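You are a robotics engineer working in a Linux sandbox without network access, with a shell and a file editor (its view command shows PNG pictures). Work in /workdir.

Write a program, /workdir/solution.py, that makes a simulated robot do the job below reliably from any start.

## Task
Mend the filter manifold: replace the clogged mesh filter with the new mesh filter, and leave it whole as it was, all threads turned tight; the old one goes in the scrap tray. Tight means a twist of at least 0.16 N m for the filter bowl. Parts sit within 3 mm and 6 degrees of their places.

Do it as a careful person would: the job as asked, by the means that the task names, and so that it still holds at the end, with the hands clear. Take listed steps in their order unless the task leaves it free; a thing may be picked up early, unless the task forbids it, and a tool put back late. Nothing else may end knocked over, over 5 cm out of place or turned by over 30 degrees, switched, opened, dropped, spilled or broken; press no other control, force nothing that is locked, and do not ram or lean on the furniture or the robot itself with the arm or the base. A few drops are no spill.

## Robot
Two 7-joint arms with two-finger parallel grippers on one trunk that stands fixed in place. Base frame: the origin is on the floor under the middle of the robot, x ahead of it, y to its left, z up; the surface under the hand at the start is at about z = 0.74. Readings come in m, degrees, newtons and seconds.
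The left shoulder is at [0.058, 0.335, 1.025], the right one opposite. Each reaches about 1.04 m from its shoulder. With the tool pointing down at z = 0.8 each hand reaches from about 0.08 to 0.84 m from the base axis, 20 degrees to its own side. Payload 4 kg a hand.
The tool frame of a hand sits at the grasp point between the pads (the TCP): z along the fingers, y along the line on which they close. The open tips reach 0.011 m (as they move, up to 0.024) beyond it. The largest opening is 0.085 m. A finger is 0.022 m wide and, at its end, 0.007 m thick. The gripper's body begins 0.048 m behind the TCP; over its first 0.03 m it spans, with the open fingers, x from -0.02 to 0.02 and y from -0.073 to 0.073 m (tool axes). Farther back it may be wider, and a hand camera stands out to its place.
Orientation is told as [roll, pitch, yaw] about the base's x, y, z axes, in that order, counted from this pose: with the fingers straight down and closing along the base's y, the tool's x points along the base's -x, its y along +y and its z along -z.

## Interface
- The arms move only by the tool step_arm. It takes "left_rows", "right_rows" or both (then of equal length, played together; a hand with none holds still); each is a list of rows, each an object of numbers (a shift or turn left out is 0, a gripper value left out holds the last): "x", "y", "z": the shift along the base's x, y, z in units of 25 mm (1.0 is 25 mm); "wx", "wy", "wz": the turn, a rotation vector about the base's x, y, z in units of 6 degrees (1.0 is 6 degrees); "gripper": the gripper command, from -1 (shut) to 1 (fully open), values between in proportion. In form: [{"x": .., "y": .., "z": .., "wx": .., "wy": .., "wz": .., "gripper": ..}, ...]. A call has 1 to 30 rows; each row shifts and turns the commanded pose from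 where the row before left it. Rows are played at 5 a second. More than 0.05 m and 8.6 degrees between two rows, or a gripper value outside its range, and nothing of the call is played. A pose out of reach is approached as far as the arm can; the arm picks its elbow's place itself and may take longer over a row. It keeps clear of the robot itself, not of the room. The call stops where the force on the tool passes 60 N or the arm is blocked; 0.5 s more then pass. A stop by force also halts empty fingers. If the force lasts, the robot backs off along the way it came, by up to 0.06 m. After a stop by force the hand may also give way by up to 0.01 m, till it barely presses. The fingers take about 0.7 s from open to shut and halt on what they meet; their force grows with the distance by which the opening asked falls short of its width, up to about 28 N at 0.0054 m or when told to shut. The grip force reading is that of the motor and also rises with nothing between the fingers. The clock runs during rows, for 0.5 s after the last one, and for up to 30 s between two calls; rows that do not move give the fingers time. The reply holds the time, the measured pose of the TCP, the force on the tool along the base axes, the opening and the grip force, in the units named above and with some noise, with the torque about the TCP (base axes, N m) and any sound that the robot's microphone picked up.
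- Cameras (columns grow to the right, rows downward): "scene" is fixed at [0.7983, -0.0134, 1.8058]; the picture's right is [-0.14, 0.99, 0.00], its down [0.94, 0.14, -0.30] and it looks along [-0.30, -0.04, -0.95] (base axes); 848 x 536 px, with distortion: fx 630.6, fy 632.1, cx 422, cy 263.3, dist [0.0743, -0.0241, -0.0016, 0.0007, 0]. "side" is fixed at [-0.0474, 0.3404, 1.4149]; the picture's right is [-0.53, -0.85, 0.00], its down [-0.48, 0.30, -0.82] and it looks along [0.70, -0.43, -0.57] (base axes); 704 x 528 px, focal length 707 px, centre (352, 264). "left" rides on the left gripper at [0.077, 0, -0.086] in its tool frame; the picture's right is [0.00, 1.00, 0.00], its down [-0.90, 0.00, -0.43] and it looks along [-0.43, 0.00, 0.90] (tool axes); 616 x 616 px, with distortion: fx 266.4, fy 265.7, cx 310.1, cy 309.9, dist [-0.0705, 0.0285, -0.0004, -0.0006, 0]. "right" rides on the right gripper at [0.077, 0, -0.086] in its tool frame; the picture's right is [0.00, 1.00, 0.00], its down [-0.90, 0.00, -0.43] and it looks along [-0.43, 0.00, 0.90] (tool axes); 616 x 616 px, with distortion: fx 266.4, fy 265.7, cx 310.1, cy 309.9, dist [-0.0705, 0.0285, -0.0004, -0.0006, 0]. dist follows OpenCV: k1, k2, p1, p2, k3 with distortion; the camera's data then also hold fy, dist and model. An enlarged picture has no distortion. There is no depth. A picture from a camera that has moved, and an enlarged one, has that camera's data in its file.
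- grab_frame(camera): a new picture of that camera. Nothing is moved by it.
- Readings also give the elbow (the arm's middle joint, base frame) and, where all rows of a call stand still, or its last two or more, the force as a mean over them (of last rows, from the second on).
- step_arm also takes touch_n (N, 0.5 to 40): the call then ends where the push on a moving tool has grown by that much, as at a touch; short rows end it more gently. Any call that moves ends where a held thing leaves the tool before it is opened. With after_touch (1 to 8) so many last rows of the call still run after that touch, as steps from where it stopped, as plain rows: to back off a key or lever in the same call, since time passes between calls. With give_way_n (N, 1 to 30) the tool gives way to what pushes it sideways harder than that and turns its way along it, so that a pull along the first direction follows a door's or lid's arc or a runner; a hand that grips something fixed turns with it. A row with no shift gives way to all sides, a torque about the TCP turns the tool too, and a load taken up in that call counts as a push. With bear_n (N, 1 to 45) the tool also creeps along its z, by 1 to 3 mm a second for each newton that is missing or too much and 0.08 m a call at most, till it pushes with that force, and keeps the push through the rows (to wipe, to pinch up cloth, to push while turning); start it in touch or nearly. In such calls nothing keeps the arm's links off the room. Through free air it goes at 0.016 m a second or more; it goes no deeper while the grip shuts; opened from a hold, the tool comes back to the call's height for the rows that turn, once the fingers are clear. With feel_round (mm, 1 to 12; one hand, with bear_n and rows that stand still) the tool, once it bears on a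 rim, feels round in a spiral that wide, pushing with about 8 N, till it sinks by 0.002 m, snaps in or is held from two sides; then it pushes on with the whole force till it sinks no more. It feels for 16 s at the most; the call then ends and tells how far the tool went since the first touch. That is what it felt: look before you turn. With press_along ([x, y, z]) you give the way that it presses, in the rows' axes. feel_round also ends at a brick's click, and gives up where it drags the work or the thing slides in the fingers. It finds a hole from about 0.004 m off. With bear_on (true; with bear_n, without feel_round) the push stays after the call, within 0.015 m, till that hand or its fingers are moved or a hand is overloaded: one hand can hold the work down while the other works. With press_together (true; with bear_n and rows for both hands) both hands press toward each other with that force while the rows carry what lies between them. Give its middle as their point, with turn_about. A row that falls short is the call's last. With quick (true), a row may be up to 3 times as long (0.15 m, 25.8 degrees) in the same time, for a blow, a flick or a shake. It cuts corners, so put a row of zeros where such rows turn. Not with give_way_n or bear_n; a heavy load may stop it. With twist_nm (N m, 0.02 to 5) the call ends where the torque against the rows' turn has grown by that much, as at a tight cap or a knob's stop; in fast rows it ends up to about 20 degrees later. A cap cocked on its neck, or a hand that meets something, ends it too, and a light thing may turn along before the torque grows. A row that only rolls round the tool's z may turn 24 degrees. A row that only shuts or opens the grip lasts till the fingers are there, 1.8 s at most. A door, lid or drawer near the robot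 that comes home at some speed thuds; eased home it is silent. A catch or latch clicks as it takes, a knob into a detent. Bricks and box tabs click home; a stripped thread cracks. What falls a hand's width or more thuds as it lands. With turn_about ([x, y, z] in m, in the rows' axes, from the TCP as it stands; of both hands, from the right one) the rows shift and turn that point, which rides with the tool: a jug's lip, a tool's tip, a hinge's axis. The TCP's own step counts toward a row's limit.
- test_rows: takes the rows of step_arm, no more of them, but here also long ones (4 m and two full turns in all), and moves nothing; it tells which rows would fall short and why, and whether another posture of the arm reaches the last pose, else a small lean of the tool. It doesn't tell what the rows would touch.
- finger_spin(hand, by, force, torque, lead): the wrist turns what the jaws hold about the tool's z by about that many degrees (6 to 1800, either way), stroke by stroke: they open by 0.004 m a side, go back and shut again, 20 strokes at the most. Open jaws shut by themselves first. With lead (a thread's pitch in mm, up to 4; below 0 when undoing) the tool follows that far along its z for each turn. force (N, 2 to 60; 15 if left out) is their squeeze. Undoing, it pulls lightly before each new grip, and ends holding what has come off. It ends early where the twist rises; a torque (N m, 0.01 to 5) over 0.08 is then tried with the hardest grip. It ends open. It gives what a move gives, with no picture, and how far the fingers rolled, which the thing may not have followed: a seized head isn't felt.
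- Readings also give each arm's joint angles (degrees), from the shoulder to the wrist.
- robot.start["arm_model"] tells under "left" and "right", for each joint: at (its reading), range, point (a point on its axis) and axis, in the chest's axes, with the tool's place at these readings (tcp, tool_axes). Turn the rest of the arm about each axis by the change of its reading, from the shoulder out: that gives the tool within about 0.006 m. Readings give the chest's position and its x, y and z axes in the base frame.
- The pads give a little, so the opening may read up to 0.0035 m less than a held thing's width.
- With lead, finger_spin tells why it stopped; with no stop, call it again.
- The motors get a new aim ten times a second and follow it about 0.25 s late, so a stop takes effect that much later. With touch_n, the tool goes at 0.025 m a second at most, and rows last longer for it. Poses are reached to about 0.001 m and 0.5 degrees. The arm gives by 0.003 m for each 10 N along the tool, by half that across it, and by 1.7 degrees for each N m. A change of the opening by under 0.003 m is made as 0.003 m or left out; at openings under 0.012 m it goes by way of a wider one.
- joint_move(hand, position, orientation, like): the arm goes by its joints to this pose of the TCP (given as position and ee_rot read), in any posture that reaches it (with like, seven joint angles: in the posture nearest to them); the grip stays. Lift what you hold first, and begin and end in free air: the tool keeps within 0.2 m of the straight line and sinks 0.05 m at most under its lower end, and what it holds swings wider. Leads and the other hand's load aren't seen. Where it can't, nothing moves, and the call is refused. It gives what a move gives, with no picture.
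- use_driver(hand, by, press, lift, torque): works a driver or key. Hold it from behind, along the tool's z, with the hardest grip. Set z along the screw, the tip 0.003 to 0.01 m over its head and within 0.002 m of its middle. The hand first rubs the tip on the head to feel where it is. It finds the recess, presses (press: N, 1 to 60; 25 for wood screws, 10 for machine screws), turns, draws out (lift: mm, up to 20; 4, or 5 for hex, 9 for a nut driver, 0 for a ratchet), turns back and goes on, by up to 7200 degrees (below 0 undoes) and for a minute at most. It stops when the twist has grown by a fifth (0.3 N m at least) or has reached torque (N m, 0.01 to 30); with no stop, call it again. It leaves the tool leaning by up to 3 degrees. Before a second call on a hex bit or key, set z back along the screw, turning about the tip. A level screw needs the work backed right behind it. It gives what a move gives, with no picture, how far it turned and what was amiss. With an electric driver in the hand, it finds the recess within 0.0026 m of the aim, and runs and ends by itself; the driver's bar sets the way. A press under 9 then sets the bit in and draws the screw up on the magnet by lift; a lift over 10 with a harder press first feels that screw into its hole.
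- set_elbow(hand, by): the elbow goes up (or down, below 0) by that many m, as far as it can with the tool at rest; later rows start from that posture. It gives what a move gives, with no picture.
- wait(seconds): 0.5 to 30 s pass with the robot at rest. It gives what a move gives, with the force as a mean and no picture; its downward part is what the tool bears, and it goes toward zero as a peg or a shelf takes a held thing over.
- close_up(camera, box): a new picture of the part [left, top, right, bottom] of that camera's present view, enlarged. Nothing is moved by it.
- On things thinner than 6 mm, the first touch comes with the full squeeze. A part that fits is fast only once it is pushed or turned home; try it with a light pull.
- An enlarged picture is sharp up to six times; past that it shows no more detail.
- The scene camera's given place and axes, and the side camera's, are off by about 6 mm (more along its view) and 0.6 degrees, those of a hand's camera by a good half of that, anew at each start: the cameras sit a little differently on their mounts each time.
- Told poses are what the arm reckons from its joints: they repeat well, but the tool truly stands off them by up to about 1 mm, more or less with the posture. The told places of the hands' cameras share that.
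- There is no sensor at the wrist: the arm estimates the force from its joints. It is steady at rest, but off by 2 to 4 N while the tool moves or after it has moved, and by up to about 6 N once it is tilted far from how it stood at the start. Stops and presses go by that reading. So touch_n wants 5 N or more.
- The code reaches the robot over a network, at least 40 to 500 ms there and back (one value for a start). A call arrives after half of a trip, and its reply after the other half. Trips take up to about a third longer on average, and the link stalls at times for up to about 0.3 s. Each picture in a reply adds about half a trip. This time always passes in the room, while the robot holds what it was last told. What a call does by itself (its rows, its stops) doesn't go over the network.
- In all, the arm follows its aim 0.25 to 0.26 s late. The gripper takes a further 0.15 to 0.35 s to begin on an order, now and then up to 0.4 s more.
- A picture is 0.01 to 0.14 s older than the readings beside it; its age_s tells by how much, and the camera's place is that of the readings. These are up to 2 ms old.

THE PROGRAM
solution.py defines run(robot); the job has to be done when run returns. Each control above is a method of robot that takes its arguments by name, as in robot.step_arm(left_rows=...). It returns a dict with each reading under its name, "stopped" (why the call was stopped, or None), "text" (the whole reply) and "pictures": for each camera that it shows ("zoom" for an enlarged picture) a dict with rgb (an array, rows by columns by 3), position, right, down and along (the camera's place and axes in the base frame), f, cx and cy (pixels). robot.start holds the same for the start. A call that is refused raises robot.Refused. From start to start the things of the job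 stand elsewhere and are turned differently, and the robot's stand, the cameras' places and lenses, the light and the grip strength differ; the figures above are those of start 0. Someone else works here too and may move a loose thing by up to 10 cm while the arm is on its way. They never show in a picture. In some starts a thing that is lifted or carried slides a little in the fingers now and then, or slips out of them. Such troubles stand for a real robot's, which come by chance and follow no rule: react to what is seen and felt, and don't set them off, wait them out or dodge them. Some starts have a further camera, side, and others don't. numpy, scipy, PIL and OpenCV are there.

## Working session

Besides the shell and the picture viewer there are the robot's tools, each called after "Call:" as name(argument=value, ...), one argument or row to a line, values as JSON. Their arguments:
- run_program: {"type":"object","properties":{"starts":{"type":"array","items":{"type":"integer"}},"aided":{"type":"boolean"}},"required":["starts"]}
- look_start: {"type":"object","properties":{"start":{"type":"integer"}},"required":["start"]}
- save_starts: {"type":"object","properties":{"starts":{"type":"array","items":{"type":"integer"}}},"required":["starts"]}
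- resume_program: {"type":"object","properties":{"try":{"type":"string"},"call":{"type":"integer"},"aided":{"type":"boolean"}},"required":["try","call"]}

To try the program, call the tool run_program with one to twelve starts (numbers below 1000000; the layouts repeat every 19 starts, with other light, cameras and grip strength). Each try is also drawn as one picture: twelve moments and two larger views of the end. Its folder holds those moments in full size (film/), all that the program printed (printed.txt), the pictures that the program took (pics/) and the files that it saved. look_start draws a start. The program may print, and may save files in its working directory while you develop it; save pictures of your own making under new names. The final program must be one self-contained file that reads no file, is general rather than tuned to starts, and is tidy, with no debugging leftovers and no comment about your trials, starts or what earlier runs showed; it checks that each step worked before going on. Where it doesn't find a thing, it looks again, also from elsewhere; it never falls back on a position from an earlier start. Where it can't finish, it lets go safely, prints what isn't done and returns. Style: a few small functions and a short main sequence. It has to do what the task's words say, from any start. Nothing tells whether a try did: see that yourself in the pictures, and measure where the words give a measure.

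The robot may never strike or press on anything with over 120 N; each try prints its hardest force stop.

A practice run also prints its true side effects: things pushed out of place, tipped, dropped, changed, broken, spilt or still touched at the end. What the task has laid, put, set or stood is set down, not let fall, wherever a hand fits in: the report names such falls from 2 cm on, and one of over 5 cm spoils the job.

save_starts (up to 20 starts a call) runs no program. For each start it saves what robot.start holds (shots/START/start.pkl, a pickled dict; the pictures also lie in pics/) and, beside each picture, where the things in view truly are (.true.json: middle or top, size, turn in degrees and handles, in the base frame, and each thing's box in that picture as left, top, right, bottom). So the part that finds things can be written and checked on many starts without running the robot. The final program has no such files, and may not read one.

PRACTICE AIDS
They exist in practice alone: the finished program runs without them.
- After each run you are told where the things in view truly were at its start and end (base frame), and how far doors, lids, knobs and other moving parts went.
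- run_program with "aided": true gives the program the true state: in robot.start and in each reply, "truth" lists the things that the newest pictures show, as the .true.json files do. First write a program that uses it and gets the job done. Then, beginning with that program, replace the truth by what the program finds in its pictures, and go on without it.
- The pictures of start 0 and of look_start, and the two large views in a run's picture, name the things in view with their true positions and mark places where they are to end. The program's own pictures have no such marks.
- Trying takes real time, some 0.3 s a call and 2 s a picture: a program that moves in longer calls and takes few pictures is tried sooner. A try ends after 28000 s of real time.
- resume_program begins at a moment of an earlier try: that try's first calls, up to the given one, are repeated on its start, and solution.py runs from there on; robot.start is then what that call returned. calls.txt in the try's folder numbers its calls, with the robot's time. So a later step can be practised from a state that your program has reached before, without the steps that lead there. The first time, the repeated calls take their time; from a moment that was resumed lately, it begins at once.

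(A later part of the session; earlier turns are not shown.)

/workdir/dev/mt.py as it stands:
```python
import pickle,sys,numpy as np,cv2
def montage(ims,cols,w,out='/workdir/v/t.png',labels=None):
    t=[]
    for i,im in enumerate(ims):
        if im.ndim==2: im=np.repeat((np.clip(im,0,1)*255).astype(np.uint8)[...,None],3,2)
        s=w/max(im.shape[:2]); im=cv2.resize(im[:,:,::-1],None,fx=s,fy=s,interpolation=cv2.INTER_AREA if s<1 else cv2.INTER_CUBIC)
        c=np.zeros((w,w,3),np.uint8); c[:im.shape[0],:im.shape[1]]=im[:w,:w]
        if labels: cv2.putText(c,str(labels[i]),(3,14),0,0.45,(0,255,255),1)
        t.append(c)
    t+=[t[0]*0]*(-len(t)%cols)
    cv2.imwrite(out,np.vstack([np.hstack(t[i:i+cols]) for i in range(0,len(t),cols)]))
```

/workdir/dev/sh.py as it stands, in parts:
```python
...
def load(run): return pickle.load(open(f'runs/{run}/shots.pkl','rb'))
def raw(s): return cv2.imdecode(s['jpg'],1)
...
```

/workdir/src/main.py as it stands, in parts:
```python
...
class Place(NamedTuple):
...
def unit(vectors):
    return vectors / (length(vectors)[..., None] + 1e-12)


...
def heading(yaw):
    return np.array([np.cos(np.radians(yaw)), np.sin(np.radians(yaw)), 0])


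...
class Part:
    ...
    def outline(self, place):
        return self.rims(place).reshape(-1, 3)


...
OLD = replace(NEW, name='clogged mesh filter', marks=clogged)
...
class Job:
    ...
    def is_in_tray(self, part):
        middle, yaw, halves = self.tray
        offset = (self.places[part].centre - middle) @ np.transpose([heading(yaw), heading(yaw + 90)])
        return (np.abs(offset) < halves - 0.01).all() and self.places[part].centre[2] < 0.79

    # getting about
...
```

Call:
run_program(
  starts=[202,200,199,203,204,196,198,193,191,186],
)

```text
start 202: the program ran to its end; ended at 854 s after 375 calls; force stops 0; side effects: none; picture: runs/038_start202/film.png
truly, at the start (base frame, m): new mesh filter middle [0.693, -0.14, 0.778], turned 12.0 degrees; filter bowl middle [0.575, 0.065, 0.841], turned -90.0 degrees; scrap tray top [0.595, 0.295, 0.743], turned -90.0 degrees; scrap tray middle [0.595, 0.295, 0.755], turned -90.0 degrees
truly, at the end (base frame, m): new mesh filter middle [0.576, 0.065, 0.826], turned 13.0 degrees; filter bowl middle [0.575, 0.065, 0.841], turned -128.0 degrees; clogged mesh filter middle [0.595, 0.295, 0.757], turned -180.0 degrees; scrap tray top [0.595, 0.295, 0.743], turned -90.0 degrees
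Trying again: the clogged mesh filter slipped out.
Done: the new filter is in, the bowl is tight and the old filter is in the scrap tray.

start 200: the program ran to its end; ended at 872 s after 426 calls; force stops 0; side effects: none; picture: runs/038_start200/film.png
truly, at the start (base frame, m): new mesh filter middle [0.602, -0.118, 0.778], turned 69.0 degrees; filter bowl middle [0.675, -0.135, 0.841], turned -90.0 degrees; scrap tray top [0.695, 0.095, 0.743], turned -90.0 degrees
truly, at the end (base frame, m): new mesh filter middle [0.676, -0.135, 0.826], turned 60.0 degrees; filter bowl middle [0.675, -0.135, 0.841], turned -132.0 degrees; clogged mesh filter middle [0.746, 0.076, 0.772], turned 27.0 degrees; scrap tray top [0.698, 0.095, 0.743], turned -90.0 degrees
Trying again: the clogged mesh filter slipped out.
Trying again: the clogged mesh filter is not at its place.
Done: the new filter is in, the bowl is tight and the old filter is in the scrap tray.

start 199: the program ran to its end; ended at 622 s after 326 calls; force stops 0; side effects: none; picture: runs/038_start199/film.png
truly, at the start (base frame, m): new mesh filter middle [0.487, -0.078, 0.778], turned 74.0 degrees; filter bowl middle [0.525, 0.015, 0.841], turned -90.0 degrees; scrap tray top [0.545, 0.245, 0.743], turned -90.0 degrees; leaflet middle [0.747, -0.08, 0.873], turned -91.0 degrees; scrap tray middle [0.545, 0.245, 0.755], turned -90.0 degrees
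truly, at the end (base frame, m): new mesh filter middle [0.524, 0.014, 0.826], turned 89.0 degrees; filter bowl middle [0.525, 0.015, 0.841], turned -99.0 degrees; clogged mesh filter middle [0.545, 0.244, 0.782], turned -60.0 degrees; scrap tray top [0.545, 0.245, 0.743], turned -90.0 degrees
Trying again: the clogged mesh filter slipped out.
Done: the new filter is in, the bowl is tight and the old filter is in the scrap tray.

start 203: the program ran to its end; ended at 720 s after 339 calls; force stops 0; side effects: none; picture: runs/038_start203/film.png
truly, at the start (base frame, m): new mesh filter middle [0.529, -0.175, 0.778], turned -7.0 degrees; filter bowl middle [0.625, 0.015, 0.841], turned -90.0 degrees; scrap tray top [0.645, 0.245, 0.743], turned -90.0 degrees; scrap tray middle [0.645, 0.245, 0.755], turned -90.0 degrees
truly, at the end (base frame, m): new mesh filter middle [0.625, 0.015, 0.826], turned -7.0 degrees; filter bowl middle [0.625, 0.015, 0.841], turned -134.0 degrees; clogged mesh filter middle [0.646, 0.244, 0.782], turned -74.0 degrees; scrap tray top [0.645, 0.245, 0.743], turned -90.0 degrees
Trying again: the clogged mesh filter slipped out.
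Done: the new filter is in, the bowl is tight and the old filter is in the scrap tray.

start 204: the program ran to its end; ended at 651 s after 350 calls; force stops 0; side effects: none; picture: runs/038_start204/film.png
truly, at the start (base frame, m): new mesh filter middle [0.534, -0.131, 0.778], turned -97.0 degrees; filter bowl middle [0.525, -0.035, 0.841], turned -90.0 degrees; scrap tray top [0.545, 0.195, 0.743], turned -90.0 degrees; scrap tray middle [0.545, 0.195, 0.755], turned -90.0 degrees
truly, at the end (base frame, m): new mesh filter middle [0.524, -0.035, 0.826], turned -98.0 degrees; filter bowl middle [0.525, -0.035, 0.841], turned -102.0 degrees; clogged mesh filter middle [0.55, 0.194, 0.757], turned -2.0 degrees; scrap tray top [0.545, 0.195, 0.743], turned -90.0 degrees
Trying again: the clogged mesh filter slipped out.
Trying again: the clogged mesh filter is not at its place.
Done: the new filter is in, the bowl is tight and the old filter is in the scrap tray.

start 196: the program ran to its end; ended at 823 s after 438 calls; force stops 0; side effects: none; picture: runs/038_start196/film.png
truly, at the start (base frame, m): new mesh filter middle [0.812, -0.29, 0.778], turned 50.0 degrees; filter bowl middle [0.625, -0.035, 0.841], turned -90.0 degrees; scrap tray top [0.645, 0.195, 0.743], turned -90.0 degrees; scrap tray middle [0.645, 0.195, 0.755], turned -90.0 degrees
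truly, at the end (base frame, m): new mesh filter middle [0.625, -0.034, 0.826], turned 51.0 degrees; filter bowl middle [0.625, -0.035, 0.841], turned -123.0 degrees; clogged mesh filter middle [0.62, 0.171, 0.782], turned 165.0 degrees; scrap tray top [0.645, 0.195, 0.743], turned -90.0 degrees
Trying again: the clogged mesh filter did not come to rest where it should.
Trying again: the jaws missed the filter spring.
Trying again: the filter bowl is not at its place.
Done: the new filter is in, the bowl is tight and the old filter is in the scrap tray.

start 198: the program ran to its end; ended at 582 s after 287 calls; force stops 0; side effects: none; picture: runs/038_start198/film.png
truly, at the start (base frame, m): new mesh filter middle [0.634, -0.174, 0.778], turned 2.0 degrees; filter bowl middle [0.575, 0.015, 0.841], turned -90.0 degrees; scrap tray top [0.595, 0.245, 0.743], turned -90.0 degrees; scrap tray middle [0.595, 0.245, 0.755], turned -90.0 degrees; leaflet middle [0.822, 0.133, 0.873], turned -90.0 degrees
truly, at the end (base frame, m): new mesh filter middle [0.575, 0.015, 0.826], turned 2.0 degrees; filter bowl middle [0.575, 0.015, 0.841], turned -132.0 degrees; clogged mesh filter middle [0.598, 0.277, 0.782], turned -60.0 degrees; scrap tray top [0.595, 0.245, 0.743], turned -90.0 degrees
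Done: the new filter is in, the bowl is tight and the old filter is in the scrap tray.

start 193: the program ran to its end; ended at 658 s after 325 calls; force stops 0; side effects: none; picture: runs/038_start193/film.png
truly, at the start (base frame, m): new mesh filter middle [0.703, 0.096, 0.778], turned 17.0 degrees; filter bowl middle [0.675, -0.035, 0.841], turned -90.0 degrees; scrap tray top [0.695, 0.195, 0.743], turned -90.0 degrees
truly, at the end (base frame, m): new mesh filter middle [0.676, -0.035, 0.826], turned 2.0 degrees; filter bowl middle [0.675, -0.035, 0.841], turned -118.0 degrees; clogged mesh filter middle [0.696, 0.194, 0.757], turned -60.0 degrees; scrap tray top [0.695, 0.195, 0.743], turned -90.0 degrees
Trying again: the clogged mesh filter slipped out.
Done: the new filter is in, the bowl is tight and the old filter is in the scrap tray.

start 191: the program ran to its end; ended at 719 s after 402 calls; force stops 0; side effects: none; picture: runs/038_start191/film.png
truly, at the start (base frame, m): new mesh filter middle [0.704, 0.015, 0.778], turned 133.0 degrees; filter bowl middle [0.625, -0.035, 0.841], turned -90.0 degrees; scrap tray top [0.645, 0.195, 0.743], turned -90.0 degrees
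truly, at the end (base frame, m): new mesh filter middle [0.625, -0.035, 0.826], turned 140.0 degrees; filter bowl middle [0.625, -0.035, 0.841], turned -128.0 degrees; clogged mesh filter middle [0.646, 0.195, 0.782], turned -60.0 degrees; scrap tray top [0.645, 0.195, 0.743], turned -90.0 degrees
Trying again: the clogged mesh filter slipped out.
Trying again: the filter bowl did not come to rest where it should.
Done: the new filter is in, the bowl is tight and the old filter is in the scrap tray.

start 186: the program ran to its end; ended at 658 s after 319 calls; force stops 0; side effects: none; picture: runs/038_start186/film.png
truly, at the start (base frame, m): new mesh filter middle [0.387, -0.07, 0.778], turned -49.0 degrees; filter bowl middle [0.525, -0.035, 0.841], turned -90.0 degrees; scrap tray top [0.545, 0.195, 0.743], turned -90.0 degrees; scrap tray middle [0.545, 0.195, 0.755], turned -90.0 degrees
truly, at the end (base frame, m): new mesh filter middle [0.526, -0.035, 0.826], turned -79.0 degrees; filter bowl middle [0.525, -0.035, 0.841], turned -94.0 degrees; clogged mesh filter middle [0.509, 0.207, 0.782], turned -90.0 degrees; scrap tray top [0.545, 0.195, 0.743], turned -90.0 degrees
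Trying again: the jaws missed the filter spring.
Done: the new filter is in, the bowl is tight and the old filter is in the scrap tray.
```

```bash
cd /workdir && cp src/main.py solution.py && for r in runs/038*; do echo == $r; grep -E "STALE|DROP|choose_rake|find_tray|EXC|Traceback| rake " $r/log.txt | cut -c1-170; done
```

```text
== runs/038_start186
289/409 find_tray  -> None  cpu 0.2
STALE [-.0366 .0366 .]
322/457 find_tray  -> None  cpu 0.2
369/517 pick spring ([.4651 -.2152 .7666 300 .],0.0454,[.5254 -.0351 .864],300,0) -> EXC the jaws missed the filter spring gap 0.0000 cpu 0.4
== runs/038_start191
271/379 find_tray  -> None  cpu 0.1
DROP over tray
 294/416 check_grip  -> EXC the clogged mesh filter slipped out #23 P([.0019 . .0184]|[-.17 . -.98]) match 0.00  cpu 0.1
294/416 set_down [.6221 .1694 .743] 15 0 -> EXC the clogged mesh filter slipped out  cpu 0.2
   311/438 find_tray  -> None  cpu 0.2
368/511 find_tray  -> None  cpu 0.2
457/639 set_down [.625 -.0357 .796] 315 0 -> EXC the filter bowl did not come to rest where it should  cpu 0.5
== runs/038_start193
294/405 find_tray  -> None  cpu 0.2
DROP over tray
 319/447 check_grip  -> EXC the clogged mesh filter slipped out #25 P([.0033 . .0188]|[-.34 . -.94]) match 0.00  cpu 0.1
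319/447 set_down [.671 .1929 .743] 15 0 -> EXC the clogged mesh filter slipped out  cpu 0.2
   337/472 find_tray  -> None  cpu 0.2
404/564 find_tray  -> None  cpu 0.3
== runs/038_start196
349/495 find_tray  -> None  cpu 0.2
STALE [-.0515 .0515 .]
374/528 set_down [.5685 .2222 .743] 15 0 -> EXC the clogged mesh filter did not come to rest where it sh  cpu 0.4
   412/587 find_tray  -> None  cpu 0.2
478/679 find_tray  -> None  cpu 0.3
525/737 pick spring ([.5347 -.1851 .7666 345 .],0.0454,[.6249 -.0347 .864],345,0) -> EXC the jaws missed the filter spring gap 0.0000 cpu 0.4
 650/935 glance bowl -> EXC the filter bowl is not at its place #73 match 0.42 marks 1.00  cpu 0.1
650/935 set_down [.6249 -.0347 .796] 105 0 -> EXC the filter bowl is not at its place  cpu 0.6
== runs/038_start198
287/403 find_tray  -> None  cpu 0.1
STALE [. .0578 .]
322/452 find_tray  -> None  cpu 0.2
== runs/038_start199
274/404 find_tray  -> None  cpu 0.2
DROP over tray
 301/447 check_grip  -> EXC the clogged mesh filter slipped out #23 P([.0015 -. .0174]|[-.17 -. -.99]) match 0.00  cpu 0.1
301/447 set_down [.5459 .2435 .743] 15 0 -> EXC the clogged mesh filter slipped out  cpu 0.2
   318/471 find_tray  -> None  cpu 0.2
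379/554 find_tray  -> None  cpu 0.2
== runs/038_start200
294/410 find_tray  -> None  cpu 0.2
DROP over tray
 319/448 check_grip  -> EXC the clogged mesh filter slipped out #23 P([.0018 -. .019]|[-.17 . -.99]) match 0.00  cpu 0.1
319/448 set_down [.6703 .0941 .743] 345 0 -> EXC the clogged mesh filter slipped out  cpu 0.2
   340/471 find_tray  -> None  cpu 0.2
  366/509 choose_rake clogged -> (right,arr(5, 5))  cpu 0.8
    403/548 find_tray  -> None  cpu 0.2
  426/582 rake clogged arr(5, 5) -> None  cpu 6.8
  472/642 glance clogged -> EXC the clogged mesh filter is not at its place #39 match 0.00 marks 0.85  cpu 0.3
 472/642 set_down [.695 .094 .743] 345 90 -> EXC the clogged mesh filter is not at its place  cpu 0.8
    490/661 find_tray  -> None  cpu 0.2
618/841 find_tray  -> None  cpu 0.2
== runs/038_start202
325/434 find_tray  -> None  cpu 0.1
DROP over tray
 358/476 check_grip  -> EXC the clogged mesh filter slipped out #25 P([.0035 . .0179]|[-.34 -. -.94]) match 0.00  cpu 0.1
358/476 set_down [.595 .2697 .743] 30 0 -> EXC the clogged mesh filter slipped out  cpu 0.2
   381/497 find_tray  -> None  cpu 0.2
  408/537 choose_rake clogged -> (right,arr(5, 5))  cpu 0.4
    449/577 find_tray  -> None  cpu 0.2
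  475/614 rake clogged arr(5, 5) -> None  cpu 5.9
573/724 find_tray  -> None  cpu 0.2
== runs/038_start203
327/444 find_tray  -> None  cpu 0.2
DROP over tray
 356/478 check_grip  -> EXC the clogged mesh filter slipped out #29 P([.0036 -. .0175]|[-.34 -. -.94]) match 0.00  cpu 0.1
356/478 set_down [.6199 .2435 .743] 15 0 -> EXC the clogged mesh filter slipped out  cpu 0.2
   378/498 find_tray  -> None  cpu 0.2
451/593 find_tray  -> None  cpu 0.4
== runs/038_start204
270/382 find_tray  -> None  cpu 0.2
DROP over tray
 294/420 check_grip  -> EXC the clogged mesh filter slipped out #23 P([-.0007 . .0182]|[. . -1.000]) match 0.00  cpu 0.0
294/420 set_down [.5203 .1941 .743] 330 0 -> EXC the clogged mesh filter slipped out  cpu 0.1
   311/443 find_tray  -> None  cpu 0.2
  367/518 glance clogged -> EXC the clogged mesh filter is not at its place #34 match 0.62 marks 1.00  cpu 0.1
 367/518 set_down [.545 .194 .743] 270 90 -> EXC the clogged mesh filter is not at its place  cpu 0.4
    383/540 find_tray  -> None  cpu 0.1
417/587 find_tray  -> None  cpu 0.3
```

```bash
cd /workdir && cmp src/main.py solution.py && echo installed; grep -n -E "DROP|STOP|choose|pick|rake|find_tray|recover|lower|set_down|recognise|set_anew|make_room|check_grip" runs/038_start200/log.txt | cut -c1-230 | sed -n '18,60p'; python - <<'E'
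import sys; sys.path.insert(0,'dev')
from sh import *
D=load('038_start200')['shots']
ids=[37,38,39]+[i for i,s in enumerate(D) if i>39 and s['clock']<625][-7:]
montage([raw(D[i]) for i in ids],5,340,labels=[f'#{i} {D[i]["caller"]} {D[i]["clock"]:.0f}' for i in ids])
E
```

```text
installed
48:290/404 set_down [.4648 -.1064 .74] 300 0 -> None  cpu 0.8
50:294/410 find_tray  -> None  cpu 0.2
51:294/412 choose clogged in the scrap tray -> (right,([.6736 -.135 .8443 345 10],0.0498,[.6703 .0941 .743],345,0))  cpu 2.1
54: 306/424 lower [.6736 -.135 .8443 345 10] -> 0.0008407 [.6737 -.1346 .8451 -15 10] gap 0.0499 F[-0.6, -0.4, 1.3] j[-2, 62, -55, 66, 58, 70, 113] cpu 0.0
55:307/427 pick clogged ([.6736 -.135 .8443 345 10],0.0498,[.6703 .0941 .743],345,0) -> None gap 0.0256 cpu 0.2
57:DROP over tray
58: 319/448 check_grip  -> EXC the clogged mesh filter slipped out #23 P([.0018 -. .019]|[-.17 . -.99]) match 0.00  cpu 0.1
59:319/448 set_down [.6703 .0941 .743] 345 0 -> EXC the clogged mesh filter slipped out  cpu 0.2
65:   340/471 find_tray  -> None  cpu 0.2
70:      recognise #31 P([.6675 .129 .7579]|[-.91 .4 .]) belief 0.82 [(0.72, 1.0), (0.78, 1.0), (0.85, 1.0), (0.71, 1.0)] 
73:366/504 recover clogged -> None  cpu 7.4
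74: 366/509 choose clogged in the scrap tray -> (None,None)  cpu 4.6
75:  366/509 choose_rake clogged -> (right,arr(5, 5))  cpu 0.8
77:   390/531 lower [.6692 .1303 .7941 216 -20] -> 0.00107 [.6696 .1308 .7952 -143 -20] gap 0.0000 F[0.4, 1.1, 3.1] j[29, 64, -21, 52, 25, 47, -13] cpu 0.0
80:    403/548 find_tray  -> None  cpu 0.2
85:      recognise #36 P([.6626 .1151 .7578]|[.9 -.44 -.]) belief 0.86 [(0.69, 1.0), (0.86, 1.0), (0.85, 1.0), (0.76, 1.0)] 
87:  426/582 rake clogged arr(5, 5) -> None  cpu 6.8
88: 426/582 make_room clogged -> True  cpu 7.6
89: 426/584 choose clogged in the scrap tray -> (right,([.6812 .1059 .7735 -26 30],0.0498,[.695 .094 .743],345,90))  cpu 2.3
92:  454/611 lower [.6812 .1059 .7735 -26 30] -> -0.00121 [.6819 .1057 .7723 -26 30] gap 0.0504 F[-2.8, -0.6, 1.3] j[39, 76, -30, 35, 62, 72, 88] cpu 0.0
93: 456/614 pick clogged ([.6812 .1059 .7735 -26 30],0.0498,[.695 .094 .743],345,90) -> None gap 0.0256 cpu 0.3
95:  461/626 check_grip  -> None #38 P([.0258 -. .0021]|[-.87 -. .5]) match 0.00  cpu 0.3
97:      STOP step_arm stopped in row 6 (right hand): the force on the tool changed by as much as was asked; the commanded pose now lies on the row's line, as far along as t   [.7153 .0872 .7749] [-0.7, -0.4, 2.2] 0.2
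98:      STOP step_arm stopped in row 3 (right hand): the force on the tool changed by as much as was asked; the commanded pose now lies on the row's line, as far along as t   [.7153 .0863 .7749] [-0.4, -0.4, 1.4] -0.03
99:  466/634 lower [.7157 .0884 .7706 345 30] -> 0.004256 [.7153 .0863 .7749 -15 29] gap 0.0256 F[-0.4, -0.4, 1.4] j[33, 74, -32, 42, 63, 64, 98] cpu 0.0
101: 472/642 set_down [.695 .094 .743] 345 90 -> EXC the clogged mesh filter is not at its place  cpu 0.8
107:    490/661 find_tray  -> None  cpu 0.2
112:      recognise #46 P([.7462 .0748 .7724]|[.87 -.26 .41]) belief 0.51 [(0.65, 1.0), (0.38, 1.0), (0.37, 1.0), (0.35, 1.0)] 
119:      recognise #60 P([.7457 .0752 .7712]|[-.86 .25 -.45]) belief 0.87 [(0.75, 1.0), (0.85, 1.0), (0.89, 1.0), (0.75, 1.0)] 
124:      recognise #64 P([.7457 .0745 .7679]|[-.87 .25 -.43]) belief 0.89 [(0.44, 1.0), (0.88, 1.0), (0.91, 1.0), (0.59, 1.0)] 
127: 602/824 recover clogged -> None  cpu 20.3
128:602/824 set_anew clogged in the scrap tray -> None  cpu 35.9
130:618/841 find_tray  -> None  cpu 0.2
131:618/842 choose new on the manifold -> (right,([.6017 -.1187 .7977 345 .],0.0498,[.675 -.1354 .788],345,0))  cpu 1.0
134: 629/855 lower [.6017 -.1187 .7977 345 .] -> -0.001292 [.6018 -.1187 .7964 -15 .] gap 0.0499 F[1.1, 0.6, 1.6] j[10, 53, -22, 74, 22, 57, 129] cpu 0.0
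135:631/858 pick new ([.6017 -.1187 .7977 345 .],0.0498,[.675 -.1354 .788],345,0) -> None gap 0.0260 cpu 0.2
137: 636/870 check_grip  -> None #67 P([. -. .0174]|[. -. -1.000]) match 0.62  cpu 0.2
139:      STOP step_arm stopped in row 27 (right hand): the force on the tool changed by as much as was asked; the commanded pose now lies on the row's line, as far along as    [.6757 -.1355 .8408] [0.2, 0.4, 0.5] 0.11
140: 644/883 lower [.675 -.1354 .8434 345 .] -> -0.002595 [.6757 -.1355 .8408 -15 -.2] gap 0.0256 F[0.2, 0.4, 0.5] j[8, 59, -24, 53, 21, 72, 137] cpu 0.0
142:650/891 set_down [.675 -.1354 .788] 345 0 -> None  cpu 0.5
143:650/892 choose spring on the manifold -> (right,([.4648 -.1064 .7666 345 .],0.0454,[.675 -.1354 .864],345,0))  cpu 0.7
146: 663/907 lower [.4648 -.1064 .7666 345 .] -> 0.001219 [.4653 -.1054 .7678 -15 -.2] gap 0.0460 F[0.2, -0.2, 1.2] j[15, 45, -21, 102, 24, 38, 115] cpu 0.0
147:665/909 pick spring ([.4648 -.1064 .7666 345 .],0.0454,[.675 -.1354 .864],345,0) -> None gap 0.0211 cpu 0.2
```

View /workdir/v/t.png

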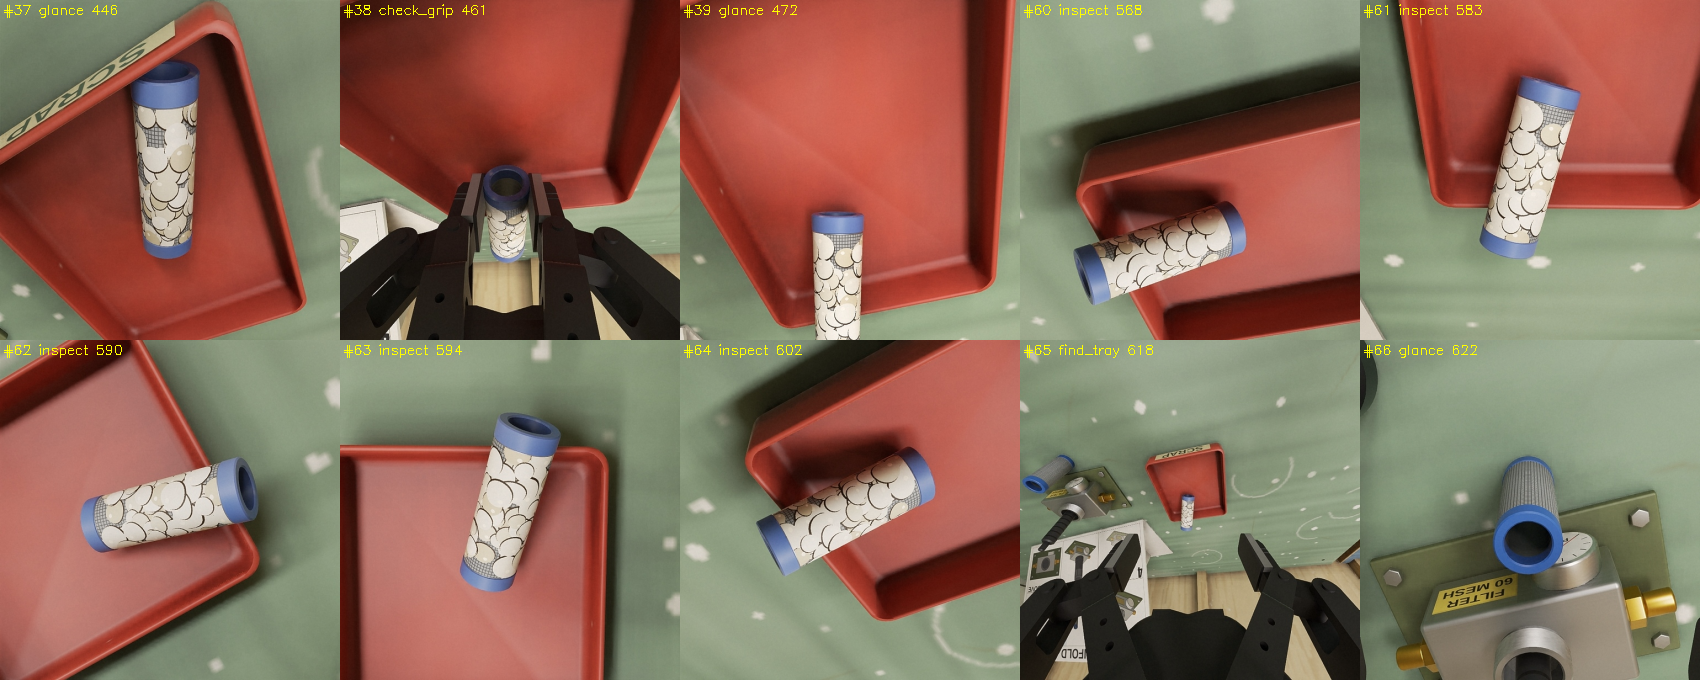

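```bash
cd /workdir && grep -h -o "tray (.*) bare" runs/03[78]*/log.txt | sort | uniq | head -24; python - <<'E'
s=open('src/main.py').read()
old='''        offset = (self.places[part].centre - middle) @ np.transpose([heading(yaw), heading(yaw + 90)])
        return (np.abs(offset) < halves - 0.01).all() and self.places[part].centre[2] < 0.79
'''
new='''        offsets = (part.outline(self.places[part]) - middle) @ np.transpose([heading(yaw), heading(yaw + 90)])
        return (np.abs(offsets) < halves + 0.004).all() and self.places[part].centre[2] < 0.79
'''
assert old in s
open('src/main.py','w').write(s.replace(old,new))
E
cat > dev/t34.py <<'E'
import sys,re,glob; sys.path.insert(0,'src')
from main import *
num=lambda t:np.array([float(x if x not in('.','-.') else 0) for x in t.split()])
rows=[]
for f in sorted(glob.glob('runs/0[23]*/log.txt')):
    t=open(f).read(); m=re.search(r'tray \(\[(.*?)\],(\S+),\[(.*?)\]\)',t)
    if not m: continue
    mid,yaw,hv=num(m.group(1)),float(m.group(2)),num(m.group(3))
    for r in re.finditer(r'recognise #(\d+) P\(\[(.*?)\]\|\[(.*?)\]\) belief (\S+)[^\n]*\n[^\n]*\n?[^\n]*find clogged',t):
        p=Place(num(r.group(2)),unit(num(r.group(3)))); A=np.transpose([heading(yaw),heading(yaw+90)])
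        if float(r.group(4))>.55 and (np.abs((p.centre-mid)@A)<hv-.01).all():
            rows.append((round(1e3*(np.abs((OLD.outline(p)-mid)@A)-hv).max(),1),round(p.centre[2],3),round(abs(p.axis[2]),2),f[5:17],r.group(1)))
print(len(rows)); print(*sorted(rows)[-14:],sep='\n')
E
python dev/t34.py; awk 'length>120' src/main.py
```

```text
tray ([.5447 .1958 .],89.34,[.0625 .0731]) bare
tray ([.5448 .1958 .],89.46,[.0616 .0726]) bare
tray ([.5452 .1961 .],89.67,[.0619 .0731]) bare
tray ([.5455 .2481 .],89.83,[.0608 .0727]) bare
tray ([.5459 .1926 .],89.07,[.0625 .0719]) bare
tray ([.546 .1459 .],89.69,[.0629 .072]) bare
tray ([.5462 .2471 .],88.42,[.0619 .0731]) bare
tray ([.5939 .2995 .],1.844,[.0732 .0577]) bare
tray ([.5939 .2996 .],0.7599,[.0727 .0584]) bare
tray ([.5956 .0953 .],89.68,[.0627 .0722]) bare
tray ([.5957 .0976 .],89.99,[.0631 .0719]) bare
tray ([.5979 .2476 .],0.07593,[.0725 .0623]) bare
tray ([.5983 .2476 .],0.06883,[.0728 .0628]) bare
tray ([.6454 .1952 .],89.56,[.0621 .071]) bare
tray ([.6454 .1961 .],90,[.0623 .071]) bare
tray ([.6459 .2472 .],0.002911,[.072 .0626]) bare
tray ([.6463 .2466 .],89.7,[.0624 .0717]) bare
tray ([.6464 .1967 .],89.75,[.0627 .0719]) bare
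tray ([.6478 .1944 .],89.69,[.0632 .0712]) bare
tray ([.6944 .0939 .],89.7,[.0623 .0703]) bare
tray ([.6948 .094 .],89.55,[.0623 .0708]) bare
tray ([.6973 .1944 .],89.4,[.0619 .0711]) bare
41
(np.float64(-5.2), np.float64(0.759), np.float64(0.0), '028_start168', '64')
(np.float64(-4.6), np.float64(0.758), np.float64(0.0), '037_start195', '50')
(np.float64(-2.5), np.float64(0.758), np.float64(0.0), '028_start163', '42')
(np.float64(-1.9), np.float64(0.758), np.float64(0.09), '037_start202', '43')
(np.float64(-0.7), np.float64(0.754), np.float64(0.0), '037_start195', '46')
(np.float64(-0.6), np.float64(0.757), np.float64(0.0), '021_start90/', '38')
(np.float64(-0.6), np.float64(0.758), np.float64(0.0), '038_start200', '31')
(np.float64(-0.1), np.float64(0.756), np.float64(0.0), '028_start166', '49')
(np.float64(-0.0), np.float64(0.759), np.float64(0.0), '028_start168', '56')
(np.float64(0.1), np.float64(0.757), np.float64(0.0), '028_start169', '36')
(np.float64(1.3), np.float64(0.757), np.float64(0.0), '037_start202', '47')
(np.float64(1.4), np.float64(0.758), np.float64(0.0), '038_start200', '36')
(np.float64(3.6), np.float64(0.758), np.float64(0.0), '037_start199', '32')
(np.float64(19.7), np.float64(0.768), np.float64(0.43), '038_start200', '64')
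```

```bash
cd /workdir && sed -i 's/np.abs(offsets) < halves + 0.004/np.abs(offsets) < halves + 0.008/' src/main.py && cp src/main.py src/main_v22.py && cp src/main.py solution.py && python -m py_compile solution.py && (python -m pyflakes solution.py 2>/dev/null; true) && diff src/main_v21.py solution.py; wc -l solution.py; grep -n -E "open\(|pickle|truth|log\(" solution.py
```

```text
818,819c818,819
<         offset = (self.places[part].centre - middle) @ np.transpose([heading(yaw), heading(yaw + 90)])
<         return (np.abs(offset) < halves - 0.01).all() and self.places[part].centre[2] < 0.79
---
>         offsets = (part.outline(self.places[part]) - middle) @ np.transpose([heading(yaw), heading(yaw + 90)])
>         return (np.abs(offsets) < halves + 0.008).all() and self.places[part].centre[2] < 0.79
1379 solution.py
182:    light = np.log(blur(view.rgb[..., [0, 2]].mean(2), 0.00022 / pixel) + 0.15)
348:        return self.part.marks(np.log(self.view.sample(blur(self.view.rgb.mean(2), 1), wall) + 0.1))
```

Call:
run_program(
  starts=[206,207,208,209,210,211,212,213,214,215,216,217],
)

```text
start 206: the program ran to its end; ended at 533 s after 280 calls; force stops 0; side effects: none; picture: runs/039_start206/film.png
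truly, at the start (base frame, m): new mesh filter middle [0.618, 0.057, 0.778], turned -55.0 degrees; filter bowl middle [0.525, -0.035, 0.841], turned -90.0 degrees; scrap tray top [0.545, 0.195, 0.743], turned -90.0 degrees; scrap tray middle [0.545, 0.195, 0.755], turned -90.0 degrees
truly, at the end (base frame, m): new mesh filter middle [0.526, -0.034, 0.826], turned -70.0 degrees; filter bowl middle [0.525, -0.035, 0.841], turned -90.0 degrees; clogged mesh filter middle [0.545, 0.172, 0.782], turned -90.0 degrees; scrap tray top [0.545, 0.195, 0.743], turned -90.0 degrees
Done: the new filter is in, the bowl is tight and the old filter is in the scrap tray.

start 207: the program ran to its end; ended at 535 s after 280 calls; force stops 0; side effects: none; picture: runs/039_start207/film.png
truly, at the start (base frame, m): new mesh filter middle [0.581, -0.159, 0.778], turned 63.0 degrees; filter bowl middle [0.575, -0.035, 0.841], turned -90.0 degrees; scrap tray top [0.595, 0.195, 0.743], turned -90.0 degrees; scrap tray middle [0.595, 0.195, 0.755], turned -90.0 degrees
truly, at the end (base frame, m): new mesh filter middle [0.575, -0.034, 0.826], turned 63.0 degrees; filter bowl middle [0.575, -0.035, 0.841], turned -89.0 degrees; clogged mesh filter middle [0.594, 0.195, 0.782], turned -60.0 degrees; scrap tray top [0.595, 0.195, 0.743], turned -90.0 degrees
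Done: the new filter is in, the bowl is tight and the old filter is in the scrap tray.

start 208: the program ran to its end; ended at 600 s after 281 calls; force stops 0; side effects: none; picture: runs/039_start208/film.png
truly, at the start (base frame, m): new mesh filter middle [0.449, -0.069, 0.778], turned -48.0 degrees; filter bowl middle [0.575, -0.035, 0.841], turned -90.0 degrees; scrap tray top [0.595, 0.195, 0.743], turned -90.0 degrees; scrap tray middle [0.595, 0.195, 0.755], turned -90.0 degrees
truly, at the end (base frame, m): new mesh filter middle [0.576, -0.035, 0.826], turned -48.0 degrees; filter bowl middle [0.575, -0.035, 0.841], turned -105.0 degrees; clogged mesh filter middle [0.595, 0.194, 0.782], turned -60.0 degrees; scrap tray top [0.595, 0.195, 0.743], turned -90.0 degrees
Done: the new filter is in, the bowl is tight and the old filter is in the scrap tray.

start 209: the program ran to its end; ended at 552 s after 279 calls; force stops 0; side effects: none; picture: runs/039_start209/film.png
truly, at the start (base frame, m): new mesh filter middle [0.644, -0.089, 0.778], turned 151.0 degrees; filter bowl middle [0.575, -0.035, 0.841], turned -90.0 degrees; scrap tray top [0.595, 0.195, 0.743], turned -90.0 degrees; scrap tray middle [0.595, 0.195, 0.755], turned -90.0 degrees
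truly, at the end (base frame, m): new mesh filter middle [0.574, -0.035, 0.826], turned 136.0 degrees; filter bowl middle [0.575, -0.035, 0.841], turned -88.0 degrees; clogged mesh filter middle [0.596, 0.194, 0.782], turned -60.0 degrees; scrap tray top [0.595, 0.195, 0.743], turned -90.0 degrees
Done: the new filter is in, the bowl is tight and the old filter is in the scrap tray.

start 210: the program ran to its end; ended at 567 s after 291 calls; force stops 0; side effects: none; picture: runs/039_start210/film.png
truly, at the start (base frame, m): new mesh filter middle [0.704, 0.015, 0.778], turned 133.0 degrees; filter bowl middle [0.625, -0.035, 0.841], turned -90.0 degrees; scrap tray top [0.645, 0.195, 0.743], turned -90.0 degrees; scrap tray middle [0.645, 0.195, 0.755], turned -90.0 degrees
truly, at the end (base frame, m): new mesh filter middle [0.626, -0.035, 0.826], turned 133.0 degrees; filter bowl middle [0.625, -0.035, 0.841], turned -133.0 degrees; clogged mesh filter middle [0.621, 0.17, 0.782], turned -60.0 degrees; scrap tray top [0.645, 0.195, 0.743], turned -90.0 degrees
Done: the new filter is in, the bowl is tight and the old filter is in the scrap tray.

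start 211: the program ran to its end; ended at 667 s after 345 calls; force stops 0; side effects: none; picture: runs/039_start211/film.png
truly, at the start (base frame, m): new mesh filter middle [0.387, -0.109, 0.778], turned -125.0 degrees; filter bowl middle [0.525, -0.035, 0.841], turned -90.0 degrees; scrap tray top [0.545, 0.195, 0.743], turned -90.0 degrees; scrap tray middle [0.545, 0.195, 0.755], turned -90.0 degrees
truly, at the end (base frame, m): new mesh filter middle [0.525, -0.035, 0.826], turned -140.0 degrees; filter bowl middle [0.525, -0.035, 0.841], turned -67.0 degrees; clogged mesh filter middle [0.518, 0.195, 0.782], turned -90.0 degrees; scrap tray top [0.545, 0.195, 0.743], turned -90.0 degrees
Trying again: the filter bowl slipped out.
Done: the new filter is in, the bowl is tight and the old filter is in the scrap tray.

start 212: the program ran to its end; ended at 624 s after 289 calls; force stops 0; side effects: none; picture: runs/039_start212/film.png
truly, at the start (base frame, m): new mesh filter middle [0.703, 0.097, 0.778], turned 17.0 degrees; filter bowl middle [0.675, -0.035, 0.841], turned -90.0 degrees; scrap tray top [0.695, 0.195, 0.743], turned -90.0 degrees; scrap tray middle [0.695, 0.195, 0.755], turned -90.0 degrees
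truly, at the end (base frame, m): new mesh filter middle [0.675, -0.034, 0.826], turned 2.0 degrees; filter bowl middle [0.675, -0.035, 0.841], turned -113.0 degrees; clogged mesh filter middle [0.671, 0.194, 0.782], turned -75.0 degrees; scrap tray top [0.695, 0.195, 0.743], turned -90.0 degrees
Done: the new filter is in, the bowl is tight and the old filter is in the scrap tray.

start 213: the program ran to its end; ended at 566 s after 278 calls; force stops 0; side effects: none; picture: runs/039_start213/film.png
truly, at the start (base frame, m): new mesh filter middle [0.459, -0.132, 0.778], turned 12.0 degrees; filter bowl middle [0.525, -0.085, 0.841], turned -90.0 degrees; scrap tray top [0.545, 0.145, 0.743], turned -90.0 degrees; scrap tray middle [0.545, 0.145, 0.755], turned -90.0 degrees
truly, at the end (base frame, m): new mesh filter middle [0.525, -0.086, 0.826], turned -3.0 degrees; filter bowl middle [0.525, -0.085, 0.841], turned -89.0 degrees; clogged mesh filter middle [0.547, 0.145, 0.782], turned -89.0 degrees; scrap tray top [0.545, 0.145, 0.743], turned -90.0 degrees
Done: the new filter is in, the bowl is tight and the old filter is in the scrap tray.

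start 214: the program ran to its end; ended at 611 s after 314 calls; force stops 0; side effects: none; picture: runs/039_start214/film.png
truly, at the start (base frame, m): new mesh filter middle [0.683, -0.271, 0.778], turned -27.0 degrees; filter bowl middle [0.625, -0.035, 0.841], turned -90.0 degrees; scrap tray top [0.645, 0.195, 0.743], turned -90.0 degrees
truly, at the end (base frame, m): new mesh filter middle [0.625, -0.036, 0.826], turned -27.0 degrees; filter bowl middle [0.625, -0.035, 0.841], turned -134.0 degrees; clogged mesh filter middle [0.621, 0.171, 0.782], turned -60.0 degrees; scrap tray top [0.645, 0.195, 0.743], turned -90.0 degrees
Done: the new filter is in, the bowl is tight and the old filter is in the scrap tray.

start 215: the program ran to its end; ended at 622 s after 320 calls; force stops 0; side effects: none; picture: runs/039_start215/film.png
truly, at the start (base frame, m): new mesh filter middle [0.812, -0.29, 0.778], turned 50.0 degrees; filter bowl middle [0.625, -0.035, 0.841], turned -90.0 degrees; scrap tray top [0.645, 0.195, 0.743], turned -90.0 degrees
truly, at the end (base frame, m): new mesh filter middle [0.624, -0.035, 0.826], turned 51.0 degrees; filter bowl middle [0.625, -0.035, 0.841], turned -132.0 degrees; clogged mesh filter middle [0.62, 0.17, 0.782], turned -60.0 degrees; scrap tray top [0.645, 0.195, 0.743], turned -90.0 degrees
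Done: the new filter is in, the bowl is tight and the old filter is in the scrap tray.

start 216: the program ran to its end; ended at 584 s after 276 calls; force stops 0; side effects: none; picture: runs/039_start216/film.png
truly, at the start (base frame, m): new mesh filter middle [0.648, -0.253, 0.778], turned 30.0 degrees; filter bowl middle [0.575, -0.135, 0.841], turned -90.0 degrees; scrap tray top [0.595, 0.095, 0.743], turned -90.0 degrees
truly, at the end (base frame, m): new mesh filter middle [0.575, -0.135, 0.826], turned 30.0 degrees; filter bowl middle [0.575, -0.135, 0.841], turned -76.0 degrees; clogged mesh filter middle [0.594, 0.097, 0.782], turned -90.0 degrees; scrap tray top [0.595, 0.095, 0.743], turned -90.0 degrees
Done: the new filter is in, the bowl is tight and the old filter is in the scrap tray.

start 217: the program ran to its end; ended at 612 s after 279 calls; force stops 0; side effects: none; picture: runs/039_start217/film.png
truly, at the start (base frame, m): new mesh filter middle [0.634, -0.173, 0.778], turned 2.0 degrees; filter bowl middle [0.575, 0.015, 0.841], turned -90.0 degrees; scrap tray top [0.595, 0.245, 0.743], turned -90.0 degrees; scrap tray middle [0.595, 0.245, 0.755], turned -90.0 degrees
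truly, at the end (base frame, m): new mesh filter middle [0.575, 0.016, 0.826], turned 12.0 degrees; filter bowl middle [0.575, 0.015, 0.841], turned -131.0 degrees; clogged mesh filter middle [0.57, 0.22, 0.782], turned -60.0 degrees; scrap tray top [0.595, 0.245, 0.743], turned -90.0 degrees
Done: the new filter is in, the bowl is tight and the old filter is in the scrap tray.
```

```bash
cd /workdir && cmp src/main.py solution.py && echo same && wc -l solution.py && ls runs | tail -15 && python -c "import ast;ast.parse(open('solution.py').read())" && grep -n -i -E "open\(|pickle|debug|TODO|start [0-9]|trial" solution.py
```

```text
same
1379 solution.py
038_start202
038_start203
038_start204
039_start206
039_start207
039_start208
039_start209
039_start210
039_start211
039_start212
039_start213
039_start214
039_start215
039_start216
039_start217
```

View /workdir/runs/039_start211/film.png

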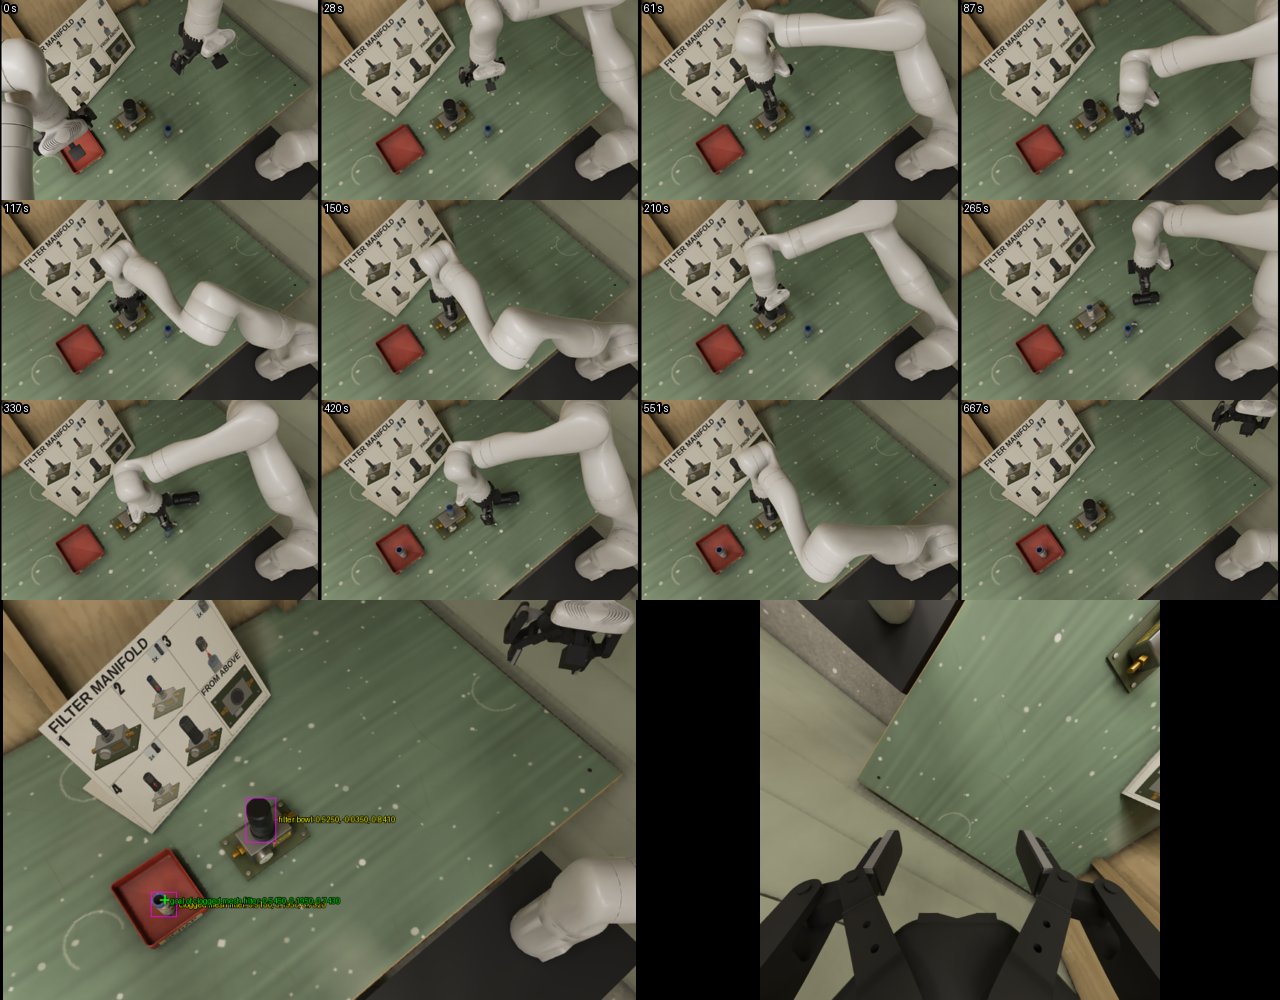

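```bash
cd /workdir && ls runs/039_start211; for d in runs/039_start2*; do echo "== $d"; cat $d/printed.txt | tail -8; done; for d in runs/039_start2*; do echo $d $(grep -c -i thud $d/calls.txt); done
```

```text
calls.txt
film
film.png
pics
printed.txt
solution.py
== runs/039_start206
Done: the new filter is in, the bowl is tight and the old filter is in the scrap tray.
== runs/039_start207
Done: the new filter is in, the bowl is tight and the old filter is in the scrap tray.
== runs/039_start208
Done: the new filter is in, the bowl is tight and the old filter is in the scrap tray.
== runs/039_start209
Done: the new filter is in, the bowl is tight and the old filter is in the scrap tray.
== runs/039_start210
Done: the new filter is in, the bowl is tight and the old filter is in the scrap tray.
== runs/039_start211
Trying again: the filter bowl slipped out.
Done: the new filter is in, the bowl is tight and the old filter is in the scrap tray.
== runs/039_start212
Done: the new filter is in, the bowl is tight and the old filter is in the scrap tray.
== runs/039_start213
Done: the new filter is in, the bowl is tight and the old filter is in the scrap tray.
== runs/039_start214
Done: the new filter is in, the bowl is tight and the old filter is in the scrap tray.
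== runs/039_start215
Done: the new filter is in, the bowl is tight and the old filter is in the scrap tray.
== runs/039_start216
Done: the new filter is in, the bowl is tight and the old filter is in the scrap tray.
== runs/039_start217
Done: the new filter is in, the bowl is tight and the old filter is in the scrap tray.
runs/039_start206 0
runs/039_start207 0
runs/039_start208 0
runs/039_start209 0
runs/039_start210 0
runs/039_start211 0
runs/039_start212 0
runs/039_start213 0
runs/039_start214 0
runs/039_start215 0
runs/039_start216 0
runs/039_start217 0
```

```bash
cd /workdir && cmp solution.py runs/039_start211/solution.py && echo "installed file is the one that was tried"
```

```text
installed file is the one that was tried
```

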